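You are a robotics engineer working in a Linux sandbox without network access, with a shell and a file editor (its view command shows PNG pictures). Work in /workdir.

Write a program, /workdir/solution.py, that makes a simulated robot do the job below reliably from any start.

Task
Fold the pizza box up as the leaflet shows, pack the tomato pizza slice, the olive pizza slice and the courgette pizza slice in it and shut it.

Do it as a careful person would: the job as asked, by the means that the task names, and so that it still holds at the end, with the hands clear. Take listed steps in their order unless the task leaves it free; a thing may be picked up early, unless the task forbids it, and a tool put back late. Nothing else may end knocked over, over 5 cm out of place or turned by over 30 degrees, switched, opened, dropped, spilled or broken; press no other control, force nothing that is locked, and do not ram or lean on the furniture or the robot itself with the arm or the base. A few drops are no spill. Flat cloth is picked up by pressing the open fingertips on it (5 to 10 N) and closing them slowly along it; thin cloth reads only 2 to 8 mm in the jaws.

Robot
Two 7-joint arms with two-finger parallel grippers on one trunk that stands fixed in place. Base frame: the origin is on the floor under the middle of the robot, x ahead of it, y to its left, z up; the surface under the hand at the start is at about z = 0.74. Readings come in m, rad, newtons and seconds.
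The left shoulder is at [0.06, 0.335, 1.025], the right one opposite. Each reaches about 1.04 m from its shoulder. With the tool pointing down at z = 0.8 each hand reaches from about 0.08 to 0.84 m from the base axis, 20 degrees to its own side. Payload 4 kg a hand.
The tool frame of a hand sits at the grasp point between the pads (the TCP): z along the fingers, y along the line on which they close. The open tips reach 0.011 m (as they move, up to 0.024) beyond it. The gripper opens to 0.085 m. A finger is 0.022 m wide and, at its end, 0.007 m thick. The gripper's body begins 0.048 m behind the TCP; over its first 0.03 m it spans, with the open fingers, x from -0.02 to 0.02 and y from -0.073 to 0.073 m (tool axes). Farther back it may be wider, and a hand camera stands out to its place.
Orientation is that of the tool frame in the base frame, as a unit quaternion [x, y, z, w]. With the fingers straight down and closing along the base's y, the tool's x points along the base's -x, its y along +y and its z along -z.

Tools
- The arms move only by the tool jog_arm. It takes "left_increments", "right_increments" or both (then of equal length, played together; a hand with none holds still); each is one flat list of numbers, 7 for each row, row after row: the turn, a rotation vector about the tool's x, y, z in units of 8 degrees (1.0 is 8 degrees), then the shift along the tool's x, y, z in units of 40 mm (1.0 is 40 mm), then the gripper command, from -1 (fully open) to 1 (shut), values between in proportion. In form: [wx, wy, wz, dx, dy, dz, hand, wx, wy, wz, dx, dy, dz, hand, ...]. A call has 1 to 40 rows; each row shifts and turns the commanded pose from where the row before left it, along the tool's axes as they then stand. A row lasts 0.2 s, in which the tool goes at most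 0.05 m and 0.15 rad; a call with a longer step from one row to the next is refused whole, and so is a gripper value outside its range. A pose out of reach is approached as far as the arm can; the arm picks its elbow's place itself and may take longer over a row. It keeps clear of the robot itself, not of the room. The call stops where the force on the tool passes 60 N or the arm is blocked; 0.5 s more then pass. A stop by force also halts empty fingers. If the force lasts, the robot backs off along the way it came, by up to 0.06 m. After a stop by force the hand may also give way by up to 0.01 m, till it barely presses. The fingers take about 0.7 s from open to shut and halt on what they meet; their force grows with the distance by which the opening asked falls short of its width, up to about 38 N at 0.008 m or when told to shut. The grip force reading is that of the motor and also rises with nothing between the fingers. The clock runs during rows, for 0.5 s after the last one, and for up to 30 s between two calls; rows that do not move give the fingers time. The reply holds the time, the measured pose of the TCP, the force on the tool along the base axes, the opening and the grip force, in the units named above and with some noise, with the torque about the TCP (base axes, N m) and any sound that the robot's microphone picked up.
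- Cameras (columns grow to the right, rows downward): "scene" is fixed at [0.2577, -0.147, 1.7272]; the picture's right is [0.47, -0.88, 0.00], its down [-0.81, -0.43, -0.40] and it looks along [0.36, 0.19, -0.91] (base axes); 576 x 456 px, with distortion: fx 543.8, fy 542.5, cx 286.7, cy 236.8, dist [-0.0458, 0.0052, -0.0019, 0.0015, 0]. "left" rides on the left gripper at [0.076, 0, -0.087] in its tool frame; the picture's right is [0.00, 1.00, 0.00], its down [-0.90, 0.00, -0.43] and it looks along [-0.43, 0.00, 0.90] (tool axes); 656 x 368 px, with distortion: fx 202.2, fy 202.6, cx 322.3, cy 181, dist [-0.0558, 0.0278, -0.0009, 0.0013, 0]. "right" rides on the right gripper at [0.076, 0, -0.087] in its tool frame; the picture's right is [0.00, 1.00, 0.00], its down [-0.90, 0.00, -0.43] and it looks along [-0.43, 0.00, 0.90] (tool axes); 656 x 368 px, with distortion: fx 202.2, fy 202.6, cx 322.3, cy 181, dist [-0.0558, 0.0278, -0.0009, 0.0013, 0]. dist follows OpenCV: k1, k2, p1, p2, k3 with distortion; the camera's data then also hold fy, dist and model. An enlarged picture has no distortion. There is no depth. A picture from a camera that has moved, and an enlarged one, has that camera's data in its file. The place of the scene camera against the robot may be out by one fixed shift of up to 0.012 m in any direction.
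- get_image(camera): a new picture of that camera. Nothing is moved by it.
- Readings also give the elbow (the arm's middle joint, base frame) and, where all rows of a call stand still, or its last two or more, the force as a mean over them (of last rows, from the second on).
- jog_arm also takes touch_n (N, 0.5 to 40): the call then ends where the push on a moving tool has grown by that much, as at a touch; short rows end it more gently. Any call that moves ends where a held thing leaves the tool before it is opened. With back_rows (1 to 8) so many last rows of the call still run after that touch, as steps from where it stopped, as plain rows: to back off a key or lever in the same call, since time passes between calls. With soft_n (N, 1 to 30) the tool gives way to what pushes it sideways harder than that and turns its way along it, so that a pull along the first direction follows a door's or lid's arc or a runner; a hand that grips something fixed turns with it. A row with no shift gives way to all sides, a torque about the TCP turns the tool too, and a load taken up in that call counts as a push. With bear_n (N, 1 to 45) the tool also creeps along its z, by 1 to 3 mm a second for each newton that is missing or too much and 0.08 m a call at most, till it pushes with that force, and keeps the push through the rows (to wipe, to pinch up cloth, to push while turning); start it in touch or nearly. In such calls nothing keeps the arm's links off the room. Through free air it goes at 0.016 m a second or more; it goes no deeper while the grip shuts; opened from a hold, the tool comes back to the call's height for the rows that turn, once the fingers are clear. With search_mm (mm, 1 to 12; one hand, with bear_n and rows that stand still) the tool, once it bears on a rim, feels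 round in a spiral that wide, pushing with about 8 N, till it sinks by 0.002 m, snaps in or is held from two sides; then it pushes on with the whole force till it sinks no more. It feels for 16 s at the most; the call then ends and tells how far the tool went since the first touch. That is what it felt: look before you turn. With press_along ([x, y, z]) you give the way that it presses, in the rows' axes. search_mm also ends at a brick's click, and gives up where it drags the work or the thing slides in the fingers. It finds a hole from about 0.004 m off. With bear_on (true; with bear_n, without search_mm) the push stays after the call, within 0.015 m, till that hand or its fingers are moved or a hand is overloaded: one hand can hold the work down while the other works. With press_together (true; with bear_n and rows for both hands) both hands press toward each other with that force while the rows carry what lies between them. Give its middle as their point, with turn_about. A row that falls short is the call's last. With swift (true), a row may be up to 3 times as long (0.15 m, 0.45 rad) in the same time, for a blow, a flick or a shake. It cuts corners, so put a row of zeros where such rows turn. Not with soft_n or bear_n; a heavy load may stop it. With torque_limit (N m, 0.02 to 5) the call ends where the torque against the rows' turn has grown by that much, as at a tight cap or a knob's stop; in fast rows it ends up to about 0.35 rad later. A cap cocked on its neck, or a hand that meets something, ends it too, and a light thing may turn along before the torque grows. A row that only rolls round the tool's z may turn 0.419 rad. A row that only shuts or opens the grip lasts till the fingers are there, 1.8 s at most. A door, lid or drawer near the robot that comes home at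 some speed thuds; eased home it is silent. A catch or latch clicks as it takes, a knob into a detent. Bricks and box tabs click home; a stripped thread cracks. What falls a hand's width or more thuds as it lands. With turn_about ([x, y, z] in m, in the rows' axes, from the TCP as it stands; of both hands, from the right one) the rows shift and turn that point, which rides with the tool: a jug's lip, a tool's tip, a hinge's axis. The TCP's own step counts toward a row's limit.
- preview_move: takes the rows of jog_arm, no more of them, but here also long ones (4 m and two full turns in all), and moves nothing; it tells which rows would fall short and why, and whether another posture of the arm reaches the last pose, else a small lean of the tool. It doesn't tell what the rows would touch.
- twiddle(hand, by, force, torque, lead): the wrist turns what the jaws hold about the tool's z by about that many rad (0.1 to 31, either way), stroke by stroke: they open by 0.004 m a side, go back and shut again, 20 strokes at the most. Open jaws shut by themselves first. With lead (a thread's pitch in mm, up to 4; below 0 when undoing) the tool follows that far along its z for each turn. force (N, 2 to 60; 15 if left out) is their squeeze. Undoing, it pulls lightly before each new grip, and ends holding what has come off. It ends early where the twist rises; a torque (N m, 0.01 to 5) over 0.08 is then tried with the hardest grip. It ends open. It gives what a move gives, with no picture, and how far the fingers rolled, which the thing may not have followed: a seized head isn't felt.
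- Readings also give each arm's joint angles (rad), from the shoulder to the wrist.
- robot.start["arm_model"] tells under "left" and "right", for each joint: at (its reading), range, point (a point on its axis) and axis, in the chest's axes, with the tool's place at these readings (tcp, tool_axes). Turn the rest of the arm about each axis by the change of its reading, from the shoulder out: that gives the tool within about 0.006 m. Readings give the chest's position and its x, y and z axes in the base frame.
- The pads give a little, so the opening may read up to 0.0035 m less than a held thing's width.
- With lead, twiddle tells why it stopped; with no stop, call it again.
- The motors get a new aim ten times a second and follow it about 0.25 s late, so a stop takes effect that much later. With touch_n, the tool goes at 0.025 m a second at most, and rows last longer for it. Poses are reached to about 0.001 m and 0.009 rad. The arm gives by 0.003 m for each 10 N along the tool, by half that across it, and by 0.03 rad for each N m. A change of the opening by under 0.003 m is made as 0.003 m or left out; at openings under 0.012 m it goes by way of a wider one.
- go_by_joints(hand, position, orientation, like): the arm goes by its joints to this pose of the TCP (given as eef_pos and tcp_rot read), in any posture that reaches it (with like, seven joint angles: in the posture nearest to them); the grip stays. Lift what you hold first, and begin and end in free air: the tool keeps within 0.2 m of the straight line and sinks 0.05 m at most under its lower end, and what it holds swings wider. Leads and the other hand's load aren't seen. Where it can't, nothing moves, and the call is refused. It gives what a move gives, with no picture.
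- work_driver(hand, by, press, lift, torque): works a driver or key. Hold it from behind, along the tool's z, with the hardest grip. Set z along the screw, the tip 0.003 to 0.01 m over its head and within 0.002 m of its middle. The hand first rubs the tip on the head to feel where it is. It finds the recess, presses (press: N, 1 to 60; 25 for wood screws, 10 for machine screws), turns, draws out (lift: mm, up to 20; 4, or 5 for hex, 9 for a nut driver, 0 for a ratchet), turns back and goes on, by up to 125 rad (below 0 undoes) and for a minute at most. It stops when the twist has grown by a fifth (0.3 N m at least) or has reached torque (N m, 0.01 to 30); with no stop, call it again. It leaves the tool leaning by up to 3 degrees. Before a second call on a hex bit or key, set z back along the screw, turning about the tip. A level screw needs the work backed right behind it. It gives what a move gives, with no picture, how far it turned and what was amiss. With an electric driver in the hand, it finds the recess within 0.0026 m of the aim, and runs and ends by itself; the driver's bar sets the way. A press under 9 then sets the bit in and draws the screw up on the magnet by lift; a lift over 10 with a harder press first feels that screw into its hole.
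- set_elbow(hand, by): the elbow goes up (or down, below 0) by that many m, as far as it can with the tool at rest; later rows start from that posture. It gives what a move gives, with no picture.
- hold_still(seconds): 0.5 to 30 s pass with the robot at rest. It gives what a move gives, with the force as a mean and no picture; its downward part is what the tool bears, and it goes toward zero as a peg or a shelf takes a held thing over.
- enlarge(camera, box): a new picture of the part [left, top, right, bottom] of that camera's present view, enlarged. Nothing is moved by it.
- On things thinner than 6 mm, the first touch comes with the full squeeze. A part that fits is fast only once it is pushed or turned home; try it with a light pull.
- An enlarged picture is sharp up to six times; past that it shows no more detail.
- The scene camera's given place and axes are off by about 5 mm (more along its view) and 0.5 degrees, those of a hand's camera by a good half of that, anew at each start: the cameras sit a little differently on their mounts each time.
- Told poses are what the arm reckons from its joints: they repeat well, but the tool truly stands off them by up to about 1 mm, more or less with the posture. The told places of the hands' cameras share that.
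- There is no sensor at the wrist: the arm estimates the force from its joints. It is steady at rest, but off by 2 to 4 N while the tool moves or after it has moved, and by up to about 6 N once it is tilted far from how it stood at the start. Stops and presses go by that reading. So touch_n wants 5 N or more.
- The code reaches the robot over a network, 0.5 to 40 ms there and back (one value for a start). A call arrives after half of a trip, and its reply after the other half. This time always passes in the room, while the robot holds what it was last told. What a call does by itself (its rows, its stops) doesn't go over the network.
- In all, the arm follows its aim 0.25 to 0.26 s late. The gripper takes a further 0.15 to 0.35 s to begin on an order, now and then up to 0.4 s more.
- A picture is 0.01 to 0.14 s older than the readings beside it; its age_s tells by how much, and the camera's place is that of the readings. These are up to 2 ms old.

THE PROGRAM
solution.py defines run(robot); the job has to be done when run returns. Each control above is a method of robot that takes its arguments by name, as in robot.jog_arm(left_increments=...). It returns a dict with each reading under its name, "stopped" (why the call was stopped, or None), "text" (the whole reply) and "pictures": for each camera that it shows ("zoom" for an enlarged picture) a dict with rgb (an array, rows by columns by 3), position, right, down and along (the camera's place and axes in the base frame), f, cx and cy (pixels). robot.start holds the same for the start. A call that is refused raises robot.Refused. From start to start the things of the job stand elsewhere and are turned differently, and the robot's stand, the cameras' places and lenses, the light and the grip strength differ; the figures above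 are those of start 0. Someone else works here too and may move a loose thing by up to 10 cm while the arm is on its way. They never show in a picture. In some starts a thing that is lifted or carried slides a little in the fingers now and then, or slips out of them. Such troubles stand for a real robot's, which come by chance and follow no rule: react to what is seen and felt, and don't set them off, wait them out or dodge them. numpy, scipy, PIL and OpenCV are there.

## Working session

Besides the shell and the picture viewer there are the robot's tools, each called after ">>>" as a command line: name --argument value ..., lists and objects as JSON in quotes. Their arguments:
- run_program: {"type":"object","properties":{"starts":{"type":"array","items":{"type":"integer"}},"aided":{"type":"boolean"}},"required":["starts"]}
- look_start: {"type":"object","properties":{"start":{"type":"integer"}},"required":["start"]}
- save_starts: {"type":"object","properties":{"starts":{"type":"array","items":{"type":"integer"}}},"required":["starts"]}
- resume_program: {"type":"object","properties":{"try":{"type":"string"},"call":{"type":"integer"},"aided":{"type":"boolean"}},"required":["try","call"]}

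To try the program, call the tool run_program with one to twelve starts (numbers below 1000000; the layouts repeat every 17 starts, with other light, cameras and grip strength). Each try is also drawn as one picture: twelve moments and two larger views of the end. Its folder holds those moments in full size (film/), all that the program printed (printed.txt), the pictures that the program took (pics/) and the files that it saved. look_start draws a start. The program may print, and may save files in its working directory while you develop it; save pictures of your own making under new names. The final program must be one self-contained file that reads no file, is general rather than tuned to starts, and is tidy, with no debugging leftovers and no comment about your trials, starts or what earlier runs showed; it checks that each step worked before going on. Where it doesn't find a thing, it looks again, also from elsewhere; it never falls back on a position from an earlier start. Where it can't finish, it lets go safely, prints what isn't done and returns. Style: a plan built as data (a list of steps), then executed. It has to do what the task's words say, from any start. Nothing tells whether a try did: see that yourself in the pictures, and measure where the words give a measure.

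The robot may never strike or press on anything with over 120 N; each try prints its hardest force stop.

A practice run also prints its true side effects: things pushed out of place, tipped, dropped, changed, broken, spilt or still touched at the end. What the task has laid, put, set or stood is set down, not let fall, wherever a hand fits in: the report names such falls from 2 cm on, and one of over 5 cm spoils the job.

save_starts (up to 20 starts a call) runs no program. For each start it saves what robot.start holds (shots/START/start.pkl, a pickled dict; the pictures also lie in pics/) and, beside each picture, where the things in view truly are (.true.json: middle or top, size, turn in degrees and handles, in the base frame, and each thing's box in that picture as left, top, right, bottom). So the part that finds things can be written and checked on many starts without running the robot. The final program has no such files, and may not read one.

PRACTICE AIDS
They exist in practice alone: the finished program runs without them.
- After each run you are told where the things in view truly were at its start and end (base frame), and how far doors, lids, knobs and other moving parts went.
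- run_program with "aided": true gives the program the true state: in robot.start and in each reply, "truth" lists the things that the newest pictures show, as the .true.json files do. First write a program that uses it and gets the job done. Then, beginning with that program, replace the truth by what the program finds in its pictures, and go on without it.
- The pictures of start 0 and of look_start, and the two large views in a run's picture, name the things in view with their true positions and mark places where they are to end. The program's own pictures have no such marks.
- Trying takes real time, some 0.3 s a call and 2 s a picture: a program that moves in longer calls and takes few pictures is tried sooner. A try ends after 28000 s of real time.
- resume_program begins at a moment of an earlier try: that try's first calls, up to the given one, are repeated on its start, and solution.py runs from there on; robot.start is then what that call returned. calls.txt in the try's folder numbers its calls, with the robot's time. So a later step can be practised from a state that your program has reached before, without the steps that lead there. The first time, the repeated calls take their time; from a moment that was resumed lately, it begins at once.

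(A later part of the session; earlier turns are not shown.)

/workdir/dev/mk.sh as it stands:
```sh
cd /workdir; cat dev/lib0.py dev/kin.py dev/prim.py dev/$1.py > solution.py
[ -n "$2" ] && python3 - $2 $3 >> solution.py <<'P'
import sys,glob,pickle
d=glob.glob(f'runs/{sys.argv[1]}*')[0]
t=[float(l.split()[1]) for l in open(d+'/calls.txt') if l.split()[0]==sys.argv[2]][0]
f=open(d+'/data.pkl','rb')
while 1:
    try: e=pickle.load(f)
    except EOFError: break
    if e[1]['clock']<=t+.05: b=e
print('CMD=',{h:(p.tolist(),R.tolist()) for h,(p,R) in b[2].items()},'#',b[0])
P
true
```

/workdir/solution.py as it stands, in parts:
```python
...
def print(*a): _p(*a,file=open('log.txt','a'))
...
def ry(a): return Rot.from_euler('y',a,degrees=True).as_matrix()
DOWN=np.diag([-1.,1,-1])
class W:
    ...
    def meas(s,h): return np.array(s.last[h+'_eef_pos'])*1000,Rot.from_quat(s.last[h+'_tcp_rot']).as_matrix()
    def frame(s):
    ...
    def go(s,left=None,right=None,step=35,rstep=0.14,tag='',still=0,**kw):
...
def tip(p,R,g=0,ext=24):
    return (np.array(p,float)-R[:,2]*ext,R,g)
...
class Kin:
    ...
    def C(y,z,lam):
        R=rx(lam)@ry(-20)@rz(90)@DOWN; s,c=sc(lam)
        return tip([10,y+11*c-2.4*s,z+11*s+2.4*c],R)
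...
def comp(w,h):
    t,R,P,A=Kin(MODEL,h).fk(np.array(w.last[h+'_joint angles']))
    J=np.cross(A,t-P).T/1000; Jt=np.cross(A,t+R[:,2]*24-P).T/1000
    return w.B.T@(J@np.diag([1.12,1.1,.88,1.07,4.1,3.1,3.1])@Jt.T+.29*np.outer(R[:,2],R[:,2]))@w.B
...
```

>>> run_program --starts '[5,3,28,14]' --aided true

```text
start 5: the program ran to its end; ended at 135 s after 54 calls; force stops 0; side effects: pizza box is still touched; picture: runs/046_start5/film.png
truly, at the start (base frame, m): pizza box middle [0.617, 0.17, 0.741], turned -30.0 degrees; tomato pizza slice middle [0.596, -0.093, 0.762], turned -169.0 degrees; pizza box inside top [0.618, 0.172, 0.743], turned -30.0 degrees; olive pizza slice middle [0.607, -0.17, 0.762], turned -175.0 degrees; courgette pizza slice middle [0.617, -0.247, 0.762], turned -176.0 degrees; pizza board middle [0.607, -0.17, 0.746], turned -172.0 degrees; pizza box left side middle [0.515, 0.228, 0.741], turned to 0.0 degrees (shut 90.0, open 0.0); pizza box left front ear middle [0.462, 0.135, 0.741], turned to -0.0 degrees (shut 90.0, open 0.0); pizza box left back ear middle [0.568, 0.321, 0.741], turned to 0.0 degrees (shut 90.0, open 0.0); pizza box front wall middle [0.564, 0.077, 0.741], turned to -0.0 degrees (shut 90.0, open 0.0); pizza box wall top middle [0.55, 0.052, 0.741], turned to -0.0 degrees (shut 90.0, open 0.0); pizza box back wall middle [0.67, 0.263, 0.741], turned to -0.0 degrees (shut 90.0, open 0.0); pizza box inner wall middle [0.536, 0.027, 0.741], turned to -0.0 degrees (shut 90.0, open 0.0); pizza box right side middle [0.719, 0.112, 0.741], turned to 0.0 degrees (shut 90.0, open 0.0); pizza box left lid wing middle [0.63, 0.408, 0.741], turned to 0.0 degrees (shut 90.0, open 0.0); pizza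 box right front ear middle [0.666, 0.019, 0.741], turned to -0.0 degrees (shut 90.0, open 0.0)
truly, at the end (base frame, m): pizza box middle [0.623, 0.178, 0.741], turned -4.0 degrees; tomato pizza slice middle [0.596, -0.093, 0.762], turned -169.0 degrees; pizza box inside top [0.623, 0.18, 0.743], turned -4.0 degrees; olive pizza slice middle [0.607, -0.17, 0.762], turned -175.0 degrees; courgette pizza slice middle [0.617, -0.247, 0.762], turned -176.0 degrees; pizza box front wall middle [0.615, 0.071, 0.742], turned to 0.0 degrees (shut 90.0, open 0.0); pizza box wall top middle [0.613, 0.042, 0.742], turned to -0.0 degrees (shut 90.0, open 0.0); pizza box left side middle [0.532, 0.185, 0.767], turned to 90.1 degrees (shut 90.0, open 0.0); pizza box left front ear middle [0.51, 0.082, 0.767], turned to -27.8 degrees (shut 90.0, open 0.0); pizza box right side middle [0.74, 0.169, 0.741], turned to 0.0 degrees (shut 90.0, open 0.0); pizza box inner wall middle [0.61, 0.014, 0.742], turned to 0.0 degrees (shut 90.0, open 0.0); pizza box right front ear middle [0.732, 0.062, 0.742], turned to 0.0 degrees (shut 90.0, open 0.0); pizza box back wall middle [0.632, 0.285, 0.741], turned to 0.0 degrees (shut 90.0, open 0.0); pizza box right back ear middle [0.748, 0.275, 0.742], turned to 0.0 degrees (shut 90.0, open 0.0); pizza box left back ear middle [0.527, 0.289, 0.767], turned to -27.8 degrees (shut 90.0, open 0.0); box leaflet middle [0.948, 0.108, 0.873], turned -93.0 degrees
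truly, parts that move: pizza box left side turns from 90 (shut) to 0 (open) degrees: 0 at the start, 0 to 153.4 on the way, 90.1 at the end; pizza box left front ear turns from 90 (shut) to 0 (open) degrees: -0 at the start, -54.2 to -0 on the way, -27.8 at the end; pizza box left back ear turns from 90 (shut) to 0 (open) degrees: 0 at the start, -54.2 to 0 on the way, -27.8 at the end; pizza box front wall turns from 90 (shut) to 0 (open) degrees: -0 at the start, -0 to -0 on the way, 0 at the end; pizza box wall top turns from 90 (shut) to 0 (open) degrees: -0 at the start, -0 to -0 on the way, -0 at the end; pizza box back wall turns from 90 (shut) to 0 (open) degrees: -0 at the start, -0 to -0 on the way, 0 at the end; pizza box inner wall turns from 90 (shut) to 0 (open) degrees: -0 at the start, -0 to -0 on the way, 0 at the end; pizza box right side turns from 90 (shut) to 0 (open) degrees: 0 at the start, 0 to 0 on the way, 0 at the end

start 3: the program ran to its end; ended at 160 s after 54 calls; force stops 0; side effects: pizza box is still touched; picture: runs/046_start3/film.png
truly, at the start (base frame, m): pizza box middle [0.494, 0.223, 0.741], turned 25.0 degrees; tomato pizza slice middle [0.466, -0.178, 0.762], turned -35.0 degrees; pizza box inside top [0.493, 0.224, 0.743], turned 25.0 degrees; olive pizza slice middle [0.513, -0.116, 0.762], turned -41.0 degrees; courgette pizza slice middle [0.561, -0.054, 0.762], turned -41.0 degrees; pizza box back wall middle [0.449, 0.32, 0.741], turned to -0.0 degrees (shut 90.0, open 0.0); pizza box front wall middle [0.538, 0.125, 0.741], turned to -0.0 degrees (shut 90.0, open 0.0); pizza box right side middle [0.6, 0.271, 0.741], turned to -0.0 degrees (shut 90.0, open 0.0); pizza box left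 side middle [0.387, 0.174, 0.741], turned to 0.0 degrees (shut 90.0, open 0.0); pizza box wall top middle [0.55, 0.099, 0.741], turned to -0.0 degrees (shut 90.0, open 0.0); pizza box right back ear middle [0.556, 0.368, 0.741], turned to 0.0 degrees (shut 90.0, open 0.0); pizza box left back ear middle [0.343, 0.271, 0.741], turned to 0.0 degrees (shut 90.0, open 0.0); pizza box right front ear middle [0.645, 0.174, 0.741], turned to -0.0 degrees (shut 90.0, open 0.0); pizza box left front ear middle [0.432, 0.076, 0.741], turned to -0.0 degrees (shut 90.0, open 0.0); pizza box inner wall middle [0.562, 0.073, 0.741], turned to -0.0 degrees (shut 90.0, open 0.0); pizza box lid middle [0.407, 0.413, 0.741], turned to -0.0 degrees (shut 90.0, open 0.0)
truly, at the end (base frame, m): pizza box middle [0.507, 0.231, 0.741], turned 7.0 degrees; tomato pizza slice middle [0.466, -0.178, 0.762], turned -35.0 degrees; pizza box inside top [0.506, 0.233, 0.743], turned 7.0 degrees; olive pizza slice middle [0.513, -0.116, 0.762], turned -41.0 degrees; courgette pizza slice middle [0.561, -0.054, 0.762], turned -41.0 degrees; pizza box front wall middle [0.519, 0.125, 0.742], turned to 0.0 degrees (shut 90.0, open 0.0); pizza box wall top middle [0.522, 0.096, 0.742], turned to -0.0 degrees (shut 90.0, open 0.0); pizza box right side middle [0.623, 0.245, 0.742], turned to 0.0 degrees (shut 90.0, open 0.0); pizza box inner wall middle [0.526, 0.068, 0.742], turned to 0.0 degrees (shut 90.0, open 0.0); pizza box left side middle [0.39, 0.218, 0.742], turned to 0.0 degrees (shut 90.0, open 0.0); pizza box left front ear middle [0.403, 0.111, 0.742], turned to 0.0 degrees (shut 90.0, open 0.0); pizza box right front ear middle [0.635, 0.138, 0.742], turned to 0.0 degrees (shut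 90.0, open 0.0); pizza box back wall middle [0.494, 0.338, 0.741], turned to 0.0 degrees (shut 90.0, open 0.0); pizza box right back ear middle [0.61, 0.351, 0.742], turned to 0.0 degrees (shut 90.0, open 0.0); box leaflet middle [0.811, 0.267, 0.873], turned -89.0 degrees; pizza box left back ear middle [0.378, 0.324, 0.742], turned to 0.0 degrees (shut 90.0, open 0.0)
truly, parts that move: pizza box back wall turns from 90 (shut) to 0 (open) degrees: -0 at the start, -0 to -0 on the way, 0 at the end; pizza box front wall turns from 90 (shut) to 0 (open) degrees: -0 at the start, -0 to -0 on the way, 0 at the end; pizza box right side turns from 90 (shut) to 0 (open) degrees: -0 at the start, -0 to -0 on the way, 0 at the end; pizza box left side turns from 90 (shut) to 0 (open) degrees: 0 at the start, 0 to 0 on the way, 0 at the end; pizza box wall top turns from 90 (shut) to 0 (open) degrees: -0 at the start, -0 to -0 on the way, -0 at the end; pizza box right back ear turns from 90 (shut) to 0 (open) degrees: 0 at the start, 0 to 0 on the way, 0 at the end; pizza box left back ear turns from 90 (shut) to 0 (open) degrees: 0 at the start, 0 to 0 on the way, 0 at the end; pizza box right front ear turns from 90 (shut) to 0 (open) degrees: -0 at the start, -0 to -0 on the way, 0 at the end

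start 28: the program ran to its end; ended at 145 s after 54 calls; force stops 0; side effects: pizza box is still touched; picture: runs/046_start28/film.png
truly, at the start (base frame, m): pizza box middle [0.589, 0.225, 0.741], turned 0.0 degrees; tomato pizza slice middle [0.524, -0.095, 0.762], turned -154.0 degrees; pizza box inside top [0.589, 0.227, 0.743], turned 0.0 degrees; olive pizza slice middle [0.555, -0.167, 0.762], turned -160.0 degrees; courgette pizza slice middle [0.585, -0.239, 0.762], turned -160.0 degrees; pizza box left side middle [0.472, 0.225, 0.741], turned to 0.0 degrees (shut 90.0, open 0.0); pizza box left front ear middle [0.473, 0.117, 0.741], turned to -0.0 degrees (shut 90.0, open 0.0); pizza board middle [0.555, -0.167, 0.746], turned -157.0 degrees; pizza box left back ear middle [0.472, 0.332, 0.741], turned to 0.0 degrees (shut 90.0, open 0.0); pizza box front wall middle [0.59, 0.118, 0.741], turned to -0.0 degrees (shut 90.0, open 0.0); pizza box wall top middle [0.59, 0.089, 0.741], turned to -0.0 degrees (shut 90.0, open 0.0); pizza box inner wall middle [0.59, 0.061, 0.741], turned to -0.0 degrees (shut 90.0, open 0.0); pizza box back wall middle [0.589, 0.333, 0.741], turned to -0.0 degrees (shut 90.0, open 0.0); pizza box left lid wing middle [0.482, 0.438, 0.741], turned to 0.0 degrees (shut 90.0, open 0.0); pizza box right side middle [0.707, 0.226, 0.741], turned to 0.0 degrees (shut 90.0, open 0.0); pizza box right front ear middle [0.707, 0.118, 0.741], turned to -0.0 degrees (shut 90.0, open 0.0)
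truly, at the end (base frame, m): pizza box middle [0.558, 0.239, 0.741], turned 3.0 degrees; tomato pizza slice middle [0.524, -0.095, 0.762], turned -154.0 degrees; pizza box inside top [0.558, 0.241, 0.743], turned 3.0 degrees; olive pizza slice middle [0.555, -0.167, 0.762], turned -160.0 degrees; courgette pizza slice middle [0.585, -0.239, 0.762], turned -160.0 degrees; pizza box front wall middle [0.563, 0.132, 0.742], turned to 0.1 degrees (shut 90.0, open 0.0); pizza box wall top middle [0.564, 0.103, 0.742], turned to -0.0 degrees (shut 90.0, open 0.0); pizza box right side middle [0.675, 0.245, 0.741], turned to 0.0 degrees (shut 90.0, open 0.0); pizza box inner wall middle [0.566, 0.075, 0.742], turned to 0.0 degrees (shut 90.0, open 0.0); pizza box left side middle [0.441, 0.234, 0.742], turned to 0.2 degrees (shut 90.0, open 0.0); pizza box left front ear middle [0.446, 0.126, 0.742], turned to 0.0 degrees (shut 90.0, open 0.0); pizza box right front ear middle [0.68, 0.138, 0.742], turned to 0.0 degrees (shut 90.0, open 0.0); pizza box back wall middle [0.552, 0.347, 0.742], turned to 0.0 degrees (shut 90.0, open 0.0); pizza box right back ear middle [0.669, 0.352, 0.742], turned to 0.0 degrees (shut 90.0, open 0.0); pizza box left back ear middle [0.436, 0.34, 0.742], turned to 0.0 degrees (shut 90.0, open 0.0); box leaflet middle [0.877, 0.151, 0.873], turned -106.0 degrees
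truly, parts that move: pizza box left side turns from 90 (shut) to 0 (open) degrees: 0 at the start, 0 to 0.2 on the way, 0.2 at the end; pizza box left front ear turns from 90 (shut) to 0 (open) degrees: -0 at the start, -0 to -0 on the way, 0 at the end; pizza box left back ear turns from 90 (shut) to 0 (open) degrees: 0 at the start, 0 to 0 on the way, 0 at the end; pizza box front wall turns from 90 (shut) to 0 (open) degrees: -0 at the start, -0 to 0.1 on the way, 0.1 at the end; pizza box wall top turns from 90 (shut) to 0 (open) degrees: -0 at the start, -0 to -0 on the way, -0 at the end; pizza box inner wall turns from 90 (shut) to 0 (open) degrees: -0 at the start, -0 to -0 on the way, 0 at the end; pizza box back wall turns from 90 (shut) to 0 (open) degrees: -0 at the start, -0 to -0 on the way, 0 at the end; pizza box left lid wing turns from 90 (shut) to 0 (open) degrees: 0 at the start, 0 to 0 on the way, 0 at the end

start 14: the program ran to its end; ended at 147 s after 54 calls; force stops 0; side effects: pizza box is still touched; picture: runs/046_start14/film.png
truly, at the start (base frame, m): pizza box middle [0.599, 0.178, 0.741], turned 3.0 degrees; tomato pizza slice middle [0.504, -0.094, 0.762], turned -93.0 degrees; pizza box inside top [0.599, 0.18, 0.743], turned 3.0 degrees; olive pizza slice middle [0.582, -0.102, 0.762], turned -99.0 degrees; courgette pizza slice middle [0.659, -0.11, 0.762], turned -99.0 degrees; pizza box left side middle [0.482, 0.171, 0.741], turned to 0.0 degrees (shut 90.0, open 0.0); pizza box left back ear middle [0.475, 0.278, 0.741], turned to 0.0 degrees (shut 90.0, open 0.0); pizza box back wall middle [0.592, 0.285, 0.741], turned to -0.0 degrees (shut 90.0, open 0.0); pizza box left front ear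 middle [0.488, 0.064, 0.741], turned to -0.0 degrees (shut 90.0, open 0.0); pizza board middle [0.582, -0.102, 0.746], turned -96.0 degrees; pizza box left lid wing middle [0.479, 0.384, 0.741], turned to 0.0 degrees (shut 90.0, open 0.0); pizza box front wall middle [0.605, 0.071, 0.741], turned to -0.0 degrees (shut 90.0, open 0.0); pizza box lid middle [0.586, 0.387, 0.741], turned to 0.0 degrees (shut 90.0, open 0.0); pizza box wall top middle [0.607, 0.042, 0.741], turned to -0.0 degrees (shut 90.0, open 0.0); pizza box right side middle [0.716, 0.185, 0.741], turned to 0.0 degrees (shut 90.0, open 0.0); pizza box right back ear middle [0.709, 0.292, 0.741], turned to 0.0 degrees (shut 90.0, open 0.0)
truly, at the end (base frame, m): pizza box middle [0.563, 0.191, 0.741], turned 4.0 degrees; tomato pizza slice middle [0.504, -0.094, 0.762], turned -93.0 degrees; pizza box inside top [0.563, 0.193, 0.743], turned 4.0 degrees; olive pizza slice middle [0.582, -0.102, 0.762], turned -99.0 degrees; courgette pizza slice middle [0.659, -0.11, 0.762], turned -99.0 degrees; pizza box front wall middle [0.571, 0.084, 0.742], turned to 0.1 degrees (shut 90.0, open 0.0); pizza box wall top middle [0.573, 0.055, 0.742], turned to -0.0 degrees (shut 90.0, open 0.0); pizza box right side middle [0.68, 0.2, 0.741], turned to 0.0 degrees (shut 90.0, open 0.0); pizza box left side middle [0.446, 0.183, 0.742], turned to 0.0 degrees (shut 90.0, open 0.0); pizza box inner wall middle [0.575, 0.027, 0.742], turned to 0.0 degrees (shut 90.0, open 0.0); pizza box left front ear middle [0.454, 0.076, 0.742], turned to 0.0 degrees (shut 90.0, open 0.0); pizza box right front ear middle [0.687, 0.092, 0.742], turned to 0.0 degrees (shut 90.0, open 0.0); pizza box back wall middle [0.555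, 0.298, 0.742], turned to 0.0 degrees (shut 90.0, open 0.0); pizza box right back ear middle [0.672, 0.306, 0.742], turned to 0.0 degrees (shut 90.0, open 0.0); box leaflet middle [0.852, 0.286, 0.873], turned -92.0 degrees; pizza box left back ear middle [0.438, 0.289, 0.742], turned to 0.0 degrees (shut 90.0, open 0.0)
truly, parts that move: pizza box left side turns from 90 (shut) to 0 (open) degrees: 0 at the start, 0 to 0 on the way, 0 at the end; pizza box left back ear turns from 90 (shut) to 0 (open) degrees: 0 at the start, 0 to 0 on the way, 0 at the end; pizza box back wall turns from 90 (shut) to 0 (open) degrees: -0 at the start, -0 to -0 on the way, 0 at the end; pizza box left front ear turns from 90 (shut) to 0 (open) degrees: -0 at the start, -0 to -0 on the way, 0 at the end; pizza box left lid wing turns from 90 (shut) to 0 (open) degrees: 0 at the start, 0 to 0 on the way, 0 at the end; pizza box front wall turns from 90 (shut) to 0 (open) degrees: -0 at the start, -0 to 0.1 on the way, 0.1 at the end; pizza box lid turns from 90 (shut) to 0 (open) degrees: 0 at the start, 0 to 0 on the way, -0 at the end; pizza box wall top turns from 90 (shut) to 0 (open) degrees: -0 at the start, -0 to -0 on the way, -0 at the end
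```

```bash
cd /workdir; for d in $(ls -d runs/*|tail -4); do echo $d; grep -v "joints\|^[0-9]*  \|p.above\|p.down\|h.near\|p.up" $d/log.txt | cut -c1-170; done
```

```text
runs/046_start14
53 press l: e0.2,0.0,4.9 F-2.2,-0.1,9.4 r: e-0.0,0.5,4.9 F-0.9,-1.4,9.0  | 
57 drag l: e3.6,-1.4,4.9 F3.4,-0.5,8.2 r: e2.4,-0.1,4.8 F3.5,-1.0,6.0  | box=566,191,4.0,0
aim [559. 193. 740.]
60 up l: e0.3,-0.5,0.8 F-0.8,0.4,0.6 r: e0.4,0.4,0.4 F1.0,0.1,0.0  | box=565,192,4.0,0
82 h.press22 r: e3.6,1.6,16.0 r1.3 F2.5,-1.0,21.7  | 
87 p.in l: e-8.0,-0.6,-0.1 r1.2 F-14.6,-0.9,5.1 r: e11.1,-0.8,18.3 r2.1 F10.4,-1.7,21.0  | 
90 p.lift l: e-0.2,-0.6,0.7 F0.6,-0.4,1.2 r: e10.7,-0.5,18.1 r2.0 F8.7,-3.1,21.8  | 
93 p.lift l: e-0.8,-0.5,0.2 F0.6,-0.3,2.5 r: e8.5,0.3,17.6 r1.8 F6.6,-1.8,21.0  | 
96 p.rel l: e-0.5,-0.3,0.6 F0.9,0.3,3.0 r: e3.7,2.1,16.4 r1.4 F1.8,-1.2,21.1  | 
99 p.80 l: e-0.1,-0.5,0.6 F-0.4,0.3,0.7  | 
102 over159 l: e-0.3,-0.3,0.6 F0.6,0.8,0.7  | 
109 wait7 l: e-0.2,-0.2,0.7 F0.6,0.8,0.7 r: e3.7,2.2,16.4 r1.4 F1.8,-1.1,21.0  | 
112 back l: e0.2,-0.1,0.4 F1.4,-0.3,2.2  | 
116 cross l: e0.0,-0.1,-0.4 F-0.2,0.0,1.0  | 
121 p.in l: e8.6,2.5,6.8 r1.3 F16.5,-0.5,6.0 r: e-3.5,4.8,14.2 r1.3 F-5.6,-0.2,19.2  | 
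124 p.lift l: e-0.2,0.1,0.2 F-1.3,1.0,0.4 r: e-3.3,3.9,14.5 r1.2 F-5.7,-0.2,19.7  | box=563,191,4.0,0
127 p.lift l: e0.6,-0.0,1.0 F0.7,-0.4,0.7 r: e-1.1,3.1,15.1 r1.1 F-2.9,0.2,20.4  | 
129 p.rel l: e0.1,0.6,0.3 F0.9,-0.6,1.2 r: e3.7,1.4,16.3 r1.3 F1.3,-0.5,20.6  | 
133 p.80 l: e-0.1,0.3,0.8 F0.4,-0.1,1.0  | 
135 over164 l: e-0.1,0.4,0.6 F1.2,0.0,2.7  | 
143 wait7 l: e-0.0,0.3,0.8 F1.2,0.0,2.7 r: e3.7,1.4,16.3 r1.3 F1.5,-0.2,20.5  | 
146 back l: e-0.4,0.0,0.1 F1.1,0.9,2.2  | 
runs/046_start28
51 press l: e-0.1,0.0,4.8 F-4.1,-0.7,7.0 r: e0.3,0.6,5.5 F-3.5,-1.2,9.1  | 
55 drag l: e3.1,-0.7,4.7 F3.3,-1.7,5.7 r: e3.6,-1.2,5.6 F3.1,-1.9,8.4  | box=559,239,2.0,0
aim [552.6 240.5 740. ]
58 up l: e0.6,0.7,0.8 F-0.7,-0.1,-1.1 r: e-0.7,-0.2,-0.3 F0.4,0.4,-1.5  | box=558,239,2.0,0
80 h.press22 r: e5.9,1.5,17.2 r1.2 F-1.0,-1.4,20.8  | box=559,239,2.0,0
84 p.in l: e-8.1,-0.3,0.2 r1.0 F-15.7,0.8,3.9 r: e14.4,-1.2,19.8 r2.3 F6.1,-1.7,22.2  | 
87 p.lift l: e-0.1,0.1,0.5 F-1.5,-0.2,-0.1 r: e14.0,-1.0,19.6 r2.1 F5.5,-2.6,22.0  | 
90 p.lift l: e0.6,-0.6,0.4 F-0.7,-0.1,-1.5 r: e11.3,-0.3,18.9 r1.8 F3.6,-1.9,21.5  | 
93 p.rel l: e-0.2,-1.2,0.1 F-0.5,-0.6,-0.8 r: e5.5,1.4,17.2 r1.3 F-0.7,-1.5,20.1  | 
97 p.80 l: e-0.3,-0.4,-0.1 F-0.5,-0.1,-0.5  | 
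99 over159 l: e0.4,-0.9,0.2 F-0.7,-0.6,-0.2  | 
107 wait7 l: e0.5,-0.8,0.3 F-0.7,-0.5,-0.1 r: e5.5,1.5,17.2 r1.3 F-0.7,-1.6,20.3  | 
110 back l: e0.0,-0.7,0.4 F0.5,-0.7,-1.6  | 
114 cross l: e0.2,-1.1,0.0 F-0.4,-1.2,-0.3  | 
118 p.in l: e7.9,0.4,6.7 r1.3 F14.4,-0.2,3.9 r: e-3.7,3.4,14.2 r1.0 F-9.8,-1.0,19.4  | 
121 p.lift l: e0.0,-0.9,0.3 F-1.4,-0.5,-0.8 r: e-3.3,3.3,14.3 r1.0 F-9.9,-2.0,20.2  | box=558,239,3.0,0
124 p.lift l: e0.0,-0.4,0.6 F-0.0,-0.6,-0.5 r: e-0.5,2.5,15.1 r1.0 F-7.5,-2.0,20.0  | 
127 p.rel l: e0.1,-0.8,0.7 F0.5,0.4,-0.9 r: e5.2,0.9,16.9 r1.2 F-2.8,-2.4,20.5  | 
130 p.80 l: e-0.2,-0.5,0.6 F0.2,-1.0,-0.9  | 
133 over164 l: e-0.1,-0.8,0.2 F1.1,0.5,-0.2  | 
140 wait7 l: e0.0,-0.9,0.3 F1.1,0.5,-0.2 r: e5.2,1.1,16.9 r1.2 F-2.7,-2.1,20.6  | 
143 back l: e-0.3,0.1,0.6 F-0.3,0.2,-1.7  | 
runs/046_start3
63 press l: e-0.1,-0.1,4.6 F-1.2,-0.1,9.5 r: e0.1,-0.2,5.7 F-2.7,-0.9,8.3  | 
67 drag l: e-0.5,0.5,4.7 F-4.7,1.4,10.7 r: e2.4,-0.9,5.4 F2.8,-1.8,7.0  | box=508,232,6.0,0
aim [508.6 231.6 740. ]
70 up l: e-0.5,-0.2,0.7 F-0.1,0.2,-0.2 r: e0.5,0.2,0.1 F-0.1,-1.8,-0.2  | 
95 h.press22 r: e4.2,2.1,16.5 r1.7 F2.5,-0.7,18.4  | 
100 p.in l: e-8.0,-0.1,0.2 r1.2 F-15.1,2.1,3.8 r: e11.5,-0.3,18.5 r2.0 F9.8,-2.0,19.2  | 
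102 p.lift l: e-0.1,-0.9,0.0 F-1.6,0.6,-1.1 r: e11.0,-0.1,18.4 r2.1 F9.4,-2.2,19.5  | 
105 p.lift l: e-0.9,-0.2,0.3 F-0.6,-0.3,-0.4 r: e8.8,0.6,17.7 r1.9 F6.5,-2.3,19.6  | 
108 p.rel l: e-1.1,0.0,0.3 F0.5,-0.2,0.0 r: e4.0,2.2,16.5 r1.5 F1.4,-1.8,19.2  | 
112 p.80 l: e-0.2,0.3,0.1 F-1.5,-0.1,0.1  | 
114 over159 l: e-0.5,0.3,0.4 F-0.9,0.1,0.7  | 
122 wait7 l: e-0.5,0.3,0.5 F-0.8,0.1,0.8 r: e4.0,2.3,16.5 r1.5 F1.3,-1.7,19.2  | 
125 back l: e-0.4,0.2,0.8 F-0.3,0.3,-0.2  | 
129 cross l: e0.1,0.9,-0.3 F-0.8,-0.0,-1.4  | 
133 p.in l: e6.9,2.4,5.9 r1.2 F15.1,2.2,3.4 r: e-3.8,4.2,14.6 r1.3 F-7.3,-1.4,19.4  | box=507,231,7.0,0
136 p.lift l: e-0.4,-0.4,1.0 F-0.1,-0.1,-0.7 r: e-3.4,4.1,14.7 r1.3 F-7.1,-1.6,19.5  | 
139 p.lift l: e-0.1,0.5,0.5 F2.2,1.9,0.7 r: e-1.1,3.4,15.3 r1.3 F-4.0,-1.2,18.8  | 
142 p.rel l: e-0.2,0.6,1.0 F0.1,0.4,0.8 r: e3.6,1.7,16.5 r1.3 F1.0,-0.9,19.0  | 
145 p.80 l: e0.3,0.4,0.9 F-0.6,-1.5,0.4  | 
148 over164 l: e-0.0,0.2,0.2 F-1.2,0.6,-0.1  | 
155 wait7 l: e-0.2,0.1,0.5 F-1.3,0.8,-0.1 r: e3.6,1.8,16.5 r1.3 F1.1,-0.9,19.0  | 
158 back l: e-0.3,0.1,0.4 F-0.1,0.4,2.3  | 
runs/046_start5
RESET left
RESET left
43 press l: e0.5,-0.2,4.7 F-2.2,-2.6,7.1 r: e0.1,0.1,5.2 F-2.5,-1.4,10.4  | 
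46 drag l: e2.3,1.5,4.9 r0.7 F3.0,-0.7,6.1 r: e-1.1,0.7,5.3 F-3.7,-1.0,9.8  | box=623,178,-4.0,0
aim [615.5 176.  740. ]
49 up l: e0.1,0.1,0.8 F-1.1,-0.8,1.3 r: e0.0,0.6,-0.1 F-0.9,1.5,-0.2  | 
69 h.press22 r: e5.8,1.9,17.0 r1.3 F0.0,-2.0,22.0  | 
74 p.in l: e-7.6,-0.5,-0.6 r1.2 F-13.7,-0.9,8.8 r: e14.8,-0.5,19.7 r2.4 F9.9,-0.8,22.0  | 
77 p.lift l: e-8.5,-0.2,-3.6 r1.4 F-14.7,-0.6,-0.5 r: e14.3,-0.4,19.5 r2.4 F8.8,-1.9,22.6  | ls=17.5
80 p.lift l: e-6.6,-0.7,1.8 r0.8 F-14.7,1.3,9.1 r: e11.6,0.4,18.7 r2.1 F7.5,-0.1,21.7  | ls=48.8
83 p.rel l: e-0.5,-1.1,0.0 F0.1,-0.6,2.7 r: e6.1,2.4,17.1 r1.5 F1.3,-0.6,21.1  | ls=21.9
86 p.80 l: e-1.1,-0.8,0.6 F-4.4,0.7,2.9  | ls=81.8
89 over159 l: e-3.2,-0.8,6.4 F-11.3,1.5,16.2  | lbe=-28.5 lfe=-28.5 ls=147.7
96 wait7 l: e-1.2,-0.9,3.3 F-5.0,0.5,8.9 r: e6.2,2.3,17.1 r1.5 F1.8,-0.4,20.9  | lbe=-54.2 lfe=-54.2 ls=153.4
99 back l: e-0.1,-0.3,0.9 F0.3,-0.7,0.8  | lbe=-27.8 lfe=-27.8 ls=90.2
105 cross l: e-21.5,-0.9,-0.5 F-1.4,-1.2,1.5  | 
109 p.in l: e-15.4,0.3,10.2 r1.0 F5.5,0.0,13.0 r: e-2.8,5.0,14.5 r0.9 F-6.7,-0.3,21.6  | 
112 p.lift l: e-20.8,-1.2,-0.7 F-0.8,-0.2,1.5 r: e-2.4,4.8,14.6 r0.8 F-6.9,-0.5,21.8  | 
115 p.lift l: e-20.3,-0.9,-0.3 F1.0,0.4,2.1 r: e0.2,3.9,15.4 r1.0 F-3.3,1.0,20.5  | 
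118 p.rel l: e-20.5,-1.2,0.3 F0.6,-0.6,2.1 r: e5.8,2.3,17.2 r1.3 F1.0,-0.9,21.1  | ls=90.1
121 p.80 l: e-20.6,-0.8,0.1 F-1.0,-1.6,0.1  | 
124 over164 l: e-20.0,-1.2,-0.0 F0.5,-1.6,2.3  | 
131 wait7 l: e-19.9,-1.3,0.1 F0.4,-1.6,2.3 r: e5.8,2.3,17.2 r1.3 F1.0,-0.9,21.2  | 
134 back l: e-20.0,-1.0,-0.4 F-1.4,0.8,1.5  | 
```

```bash
cd /workdir
grep -n " 7[89]\.\| 80\." runs/046_start28/calls.txt; cd dev; cat > e33.py <<'E'
def run(robot):
    w=W(robot); w.frame()
    p,RH=w.cmd['right']; p=w.B.T@(p-w.C); RH=w.B.T@RH; CH=comp(w,'right')
    H=lambda f=np.zeros(3):[(p-CH@f,RH,0)]
    O=np.array([-91.5,-5,0]);u=np.array([-1.,0,0]);L=51.5;h='left'
    def ang(): return w.T['pizza box left side']['now']
    for F,t,Fz in ((15,0,4),(9,0,4),(22,0,8),(15,4,6)):
        R=ry(-t)@DOWN
        T=lambda a,z:tip(O+u*a+Z*(z+22*np.sin(np.radians(t)))+11*R[:,0],R)
        w.go(left=[T(L+8,30),T(L+8,8)],right=H()); w.go(left=[T(L+8,-2)],step=5,tag=f'== F{F} t{t}',still=2); C=comp(w,h)
        P=lambda z,f=F:(T(L,z)[0]-C@(f*u),R)
        w.go(left=[P(-Fz*C[2,2])],right=H(-u*max(0,F-6)),step=5,tag='in',still=2)
        for z in (0,1,2,3,4,6,8):
            w.go(left=[P(z)],still=1,tag=f'z{z}')
            m=w.B.T@(w.meas(h)[0]+24*w.meas(h)[1][:,2]+11*w.meas(h)[1][:,0]-w.C); print('   corner',m,ang())
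            if m[0]>-139: break
        w.go(left=[T(L+8,6)],right=H(),step=5,still=2,tag='off'); w.frame()
E
cd ..; n=$(grep " 79\.[5-9]\| 80\." runs/046_start28/calls.txt | head -1| cut -d' ' -f1); echo $n; sh dev/mk.sh e33 046_start28 $n; tail -1 solution.py | grep -o '#.*'
```

```text
26:26 79.6 s jog_arm
26
# h.press22
```

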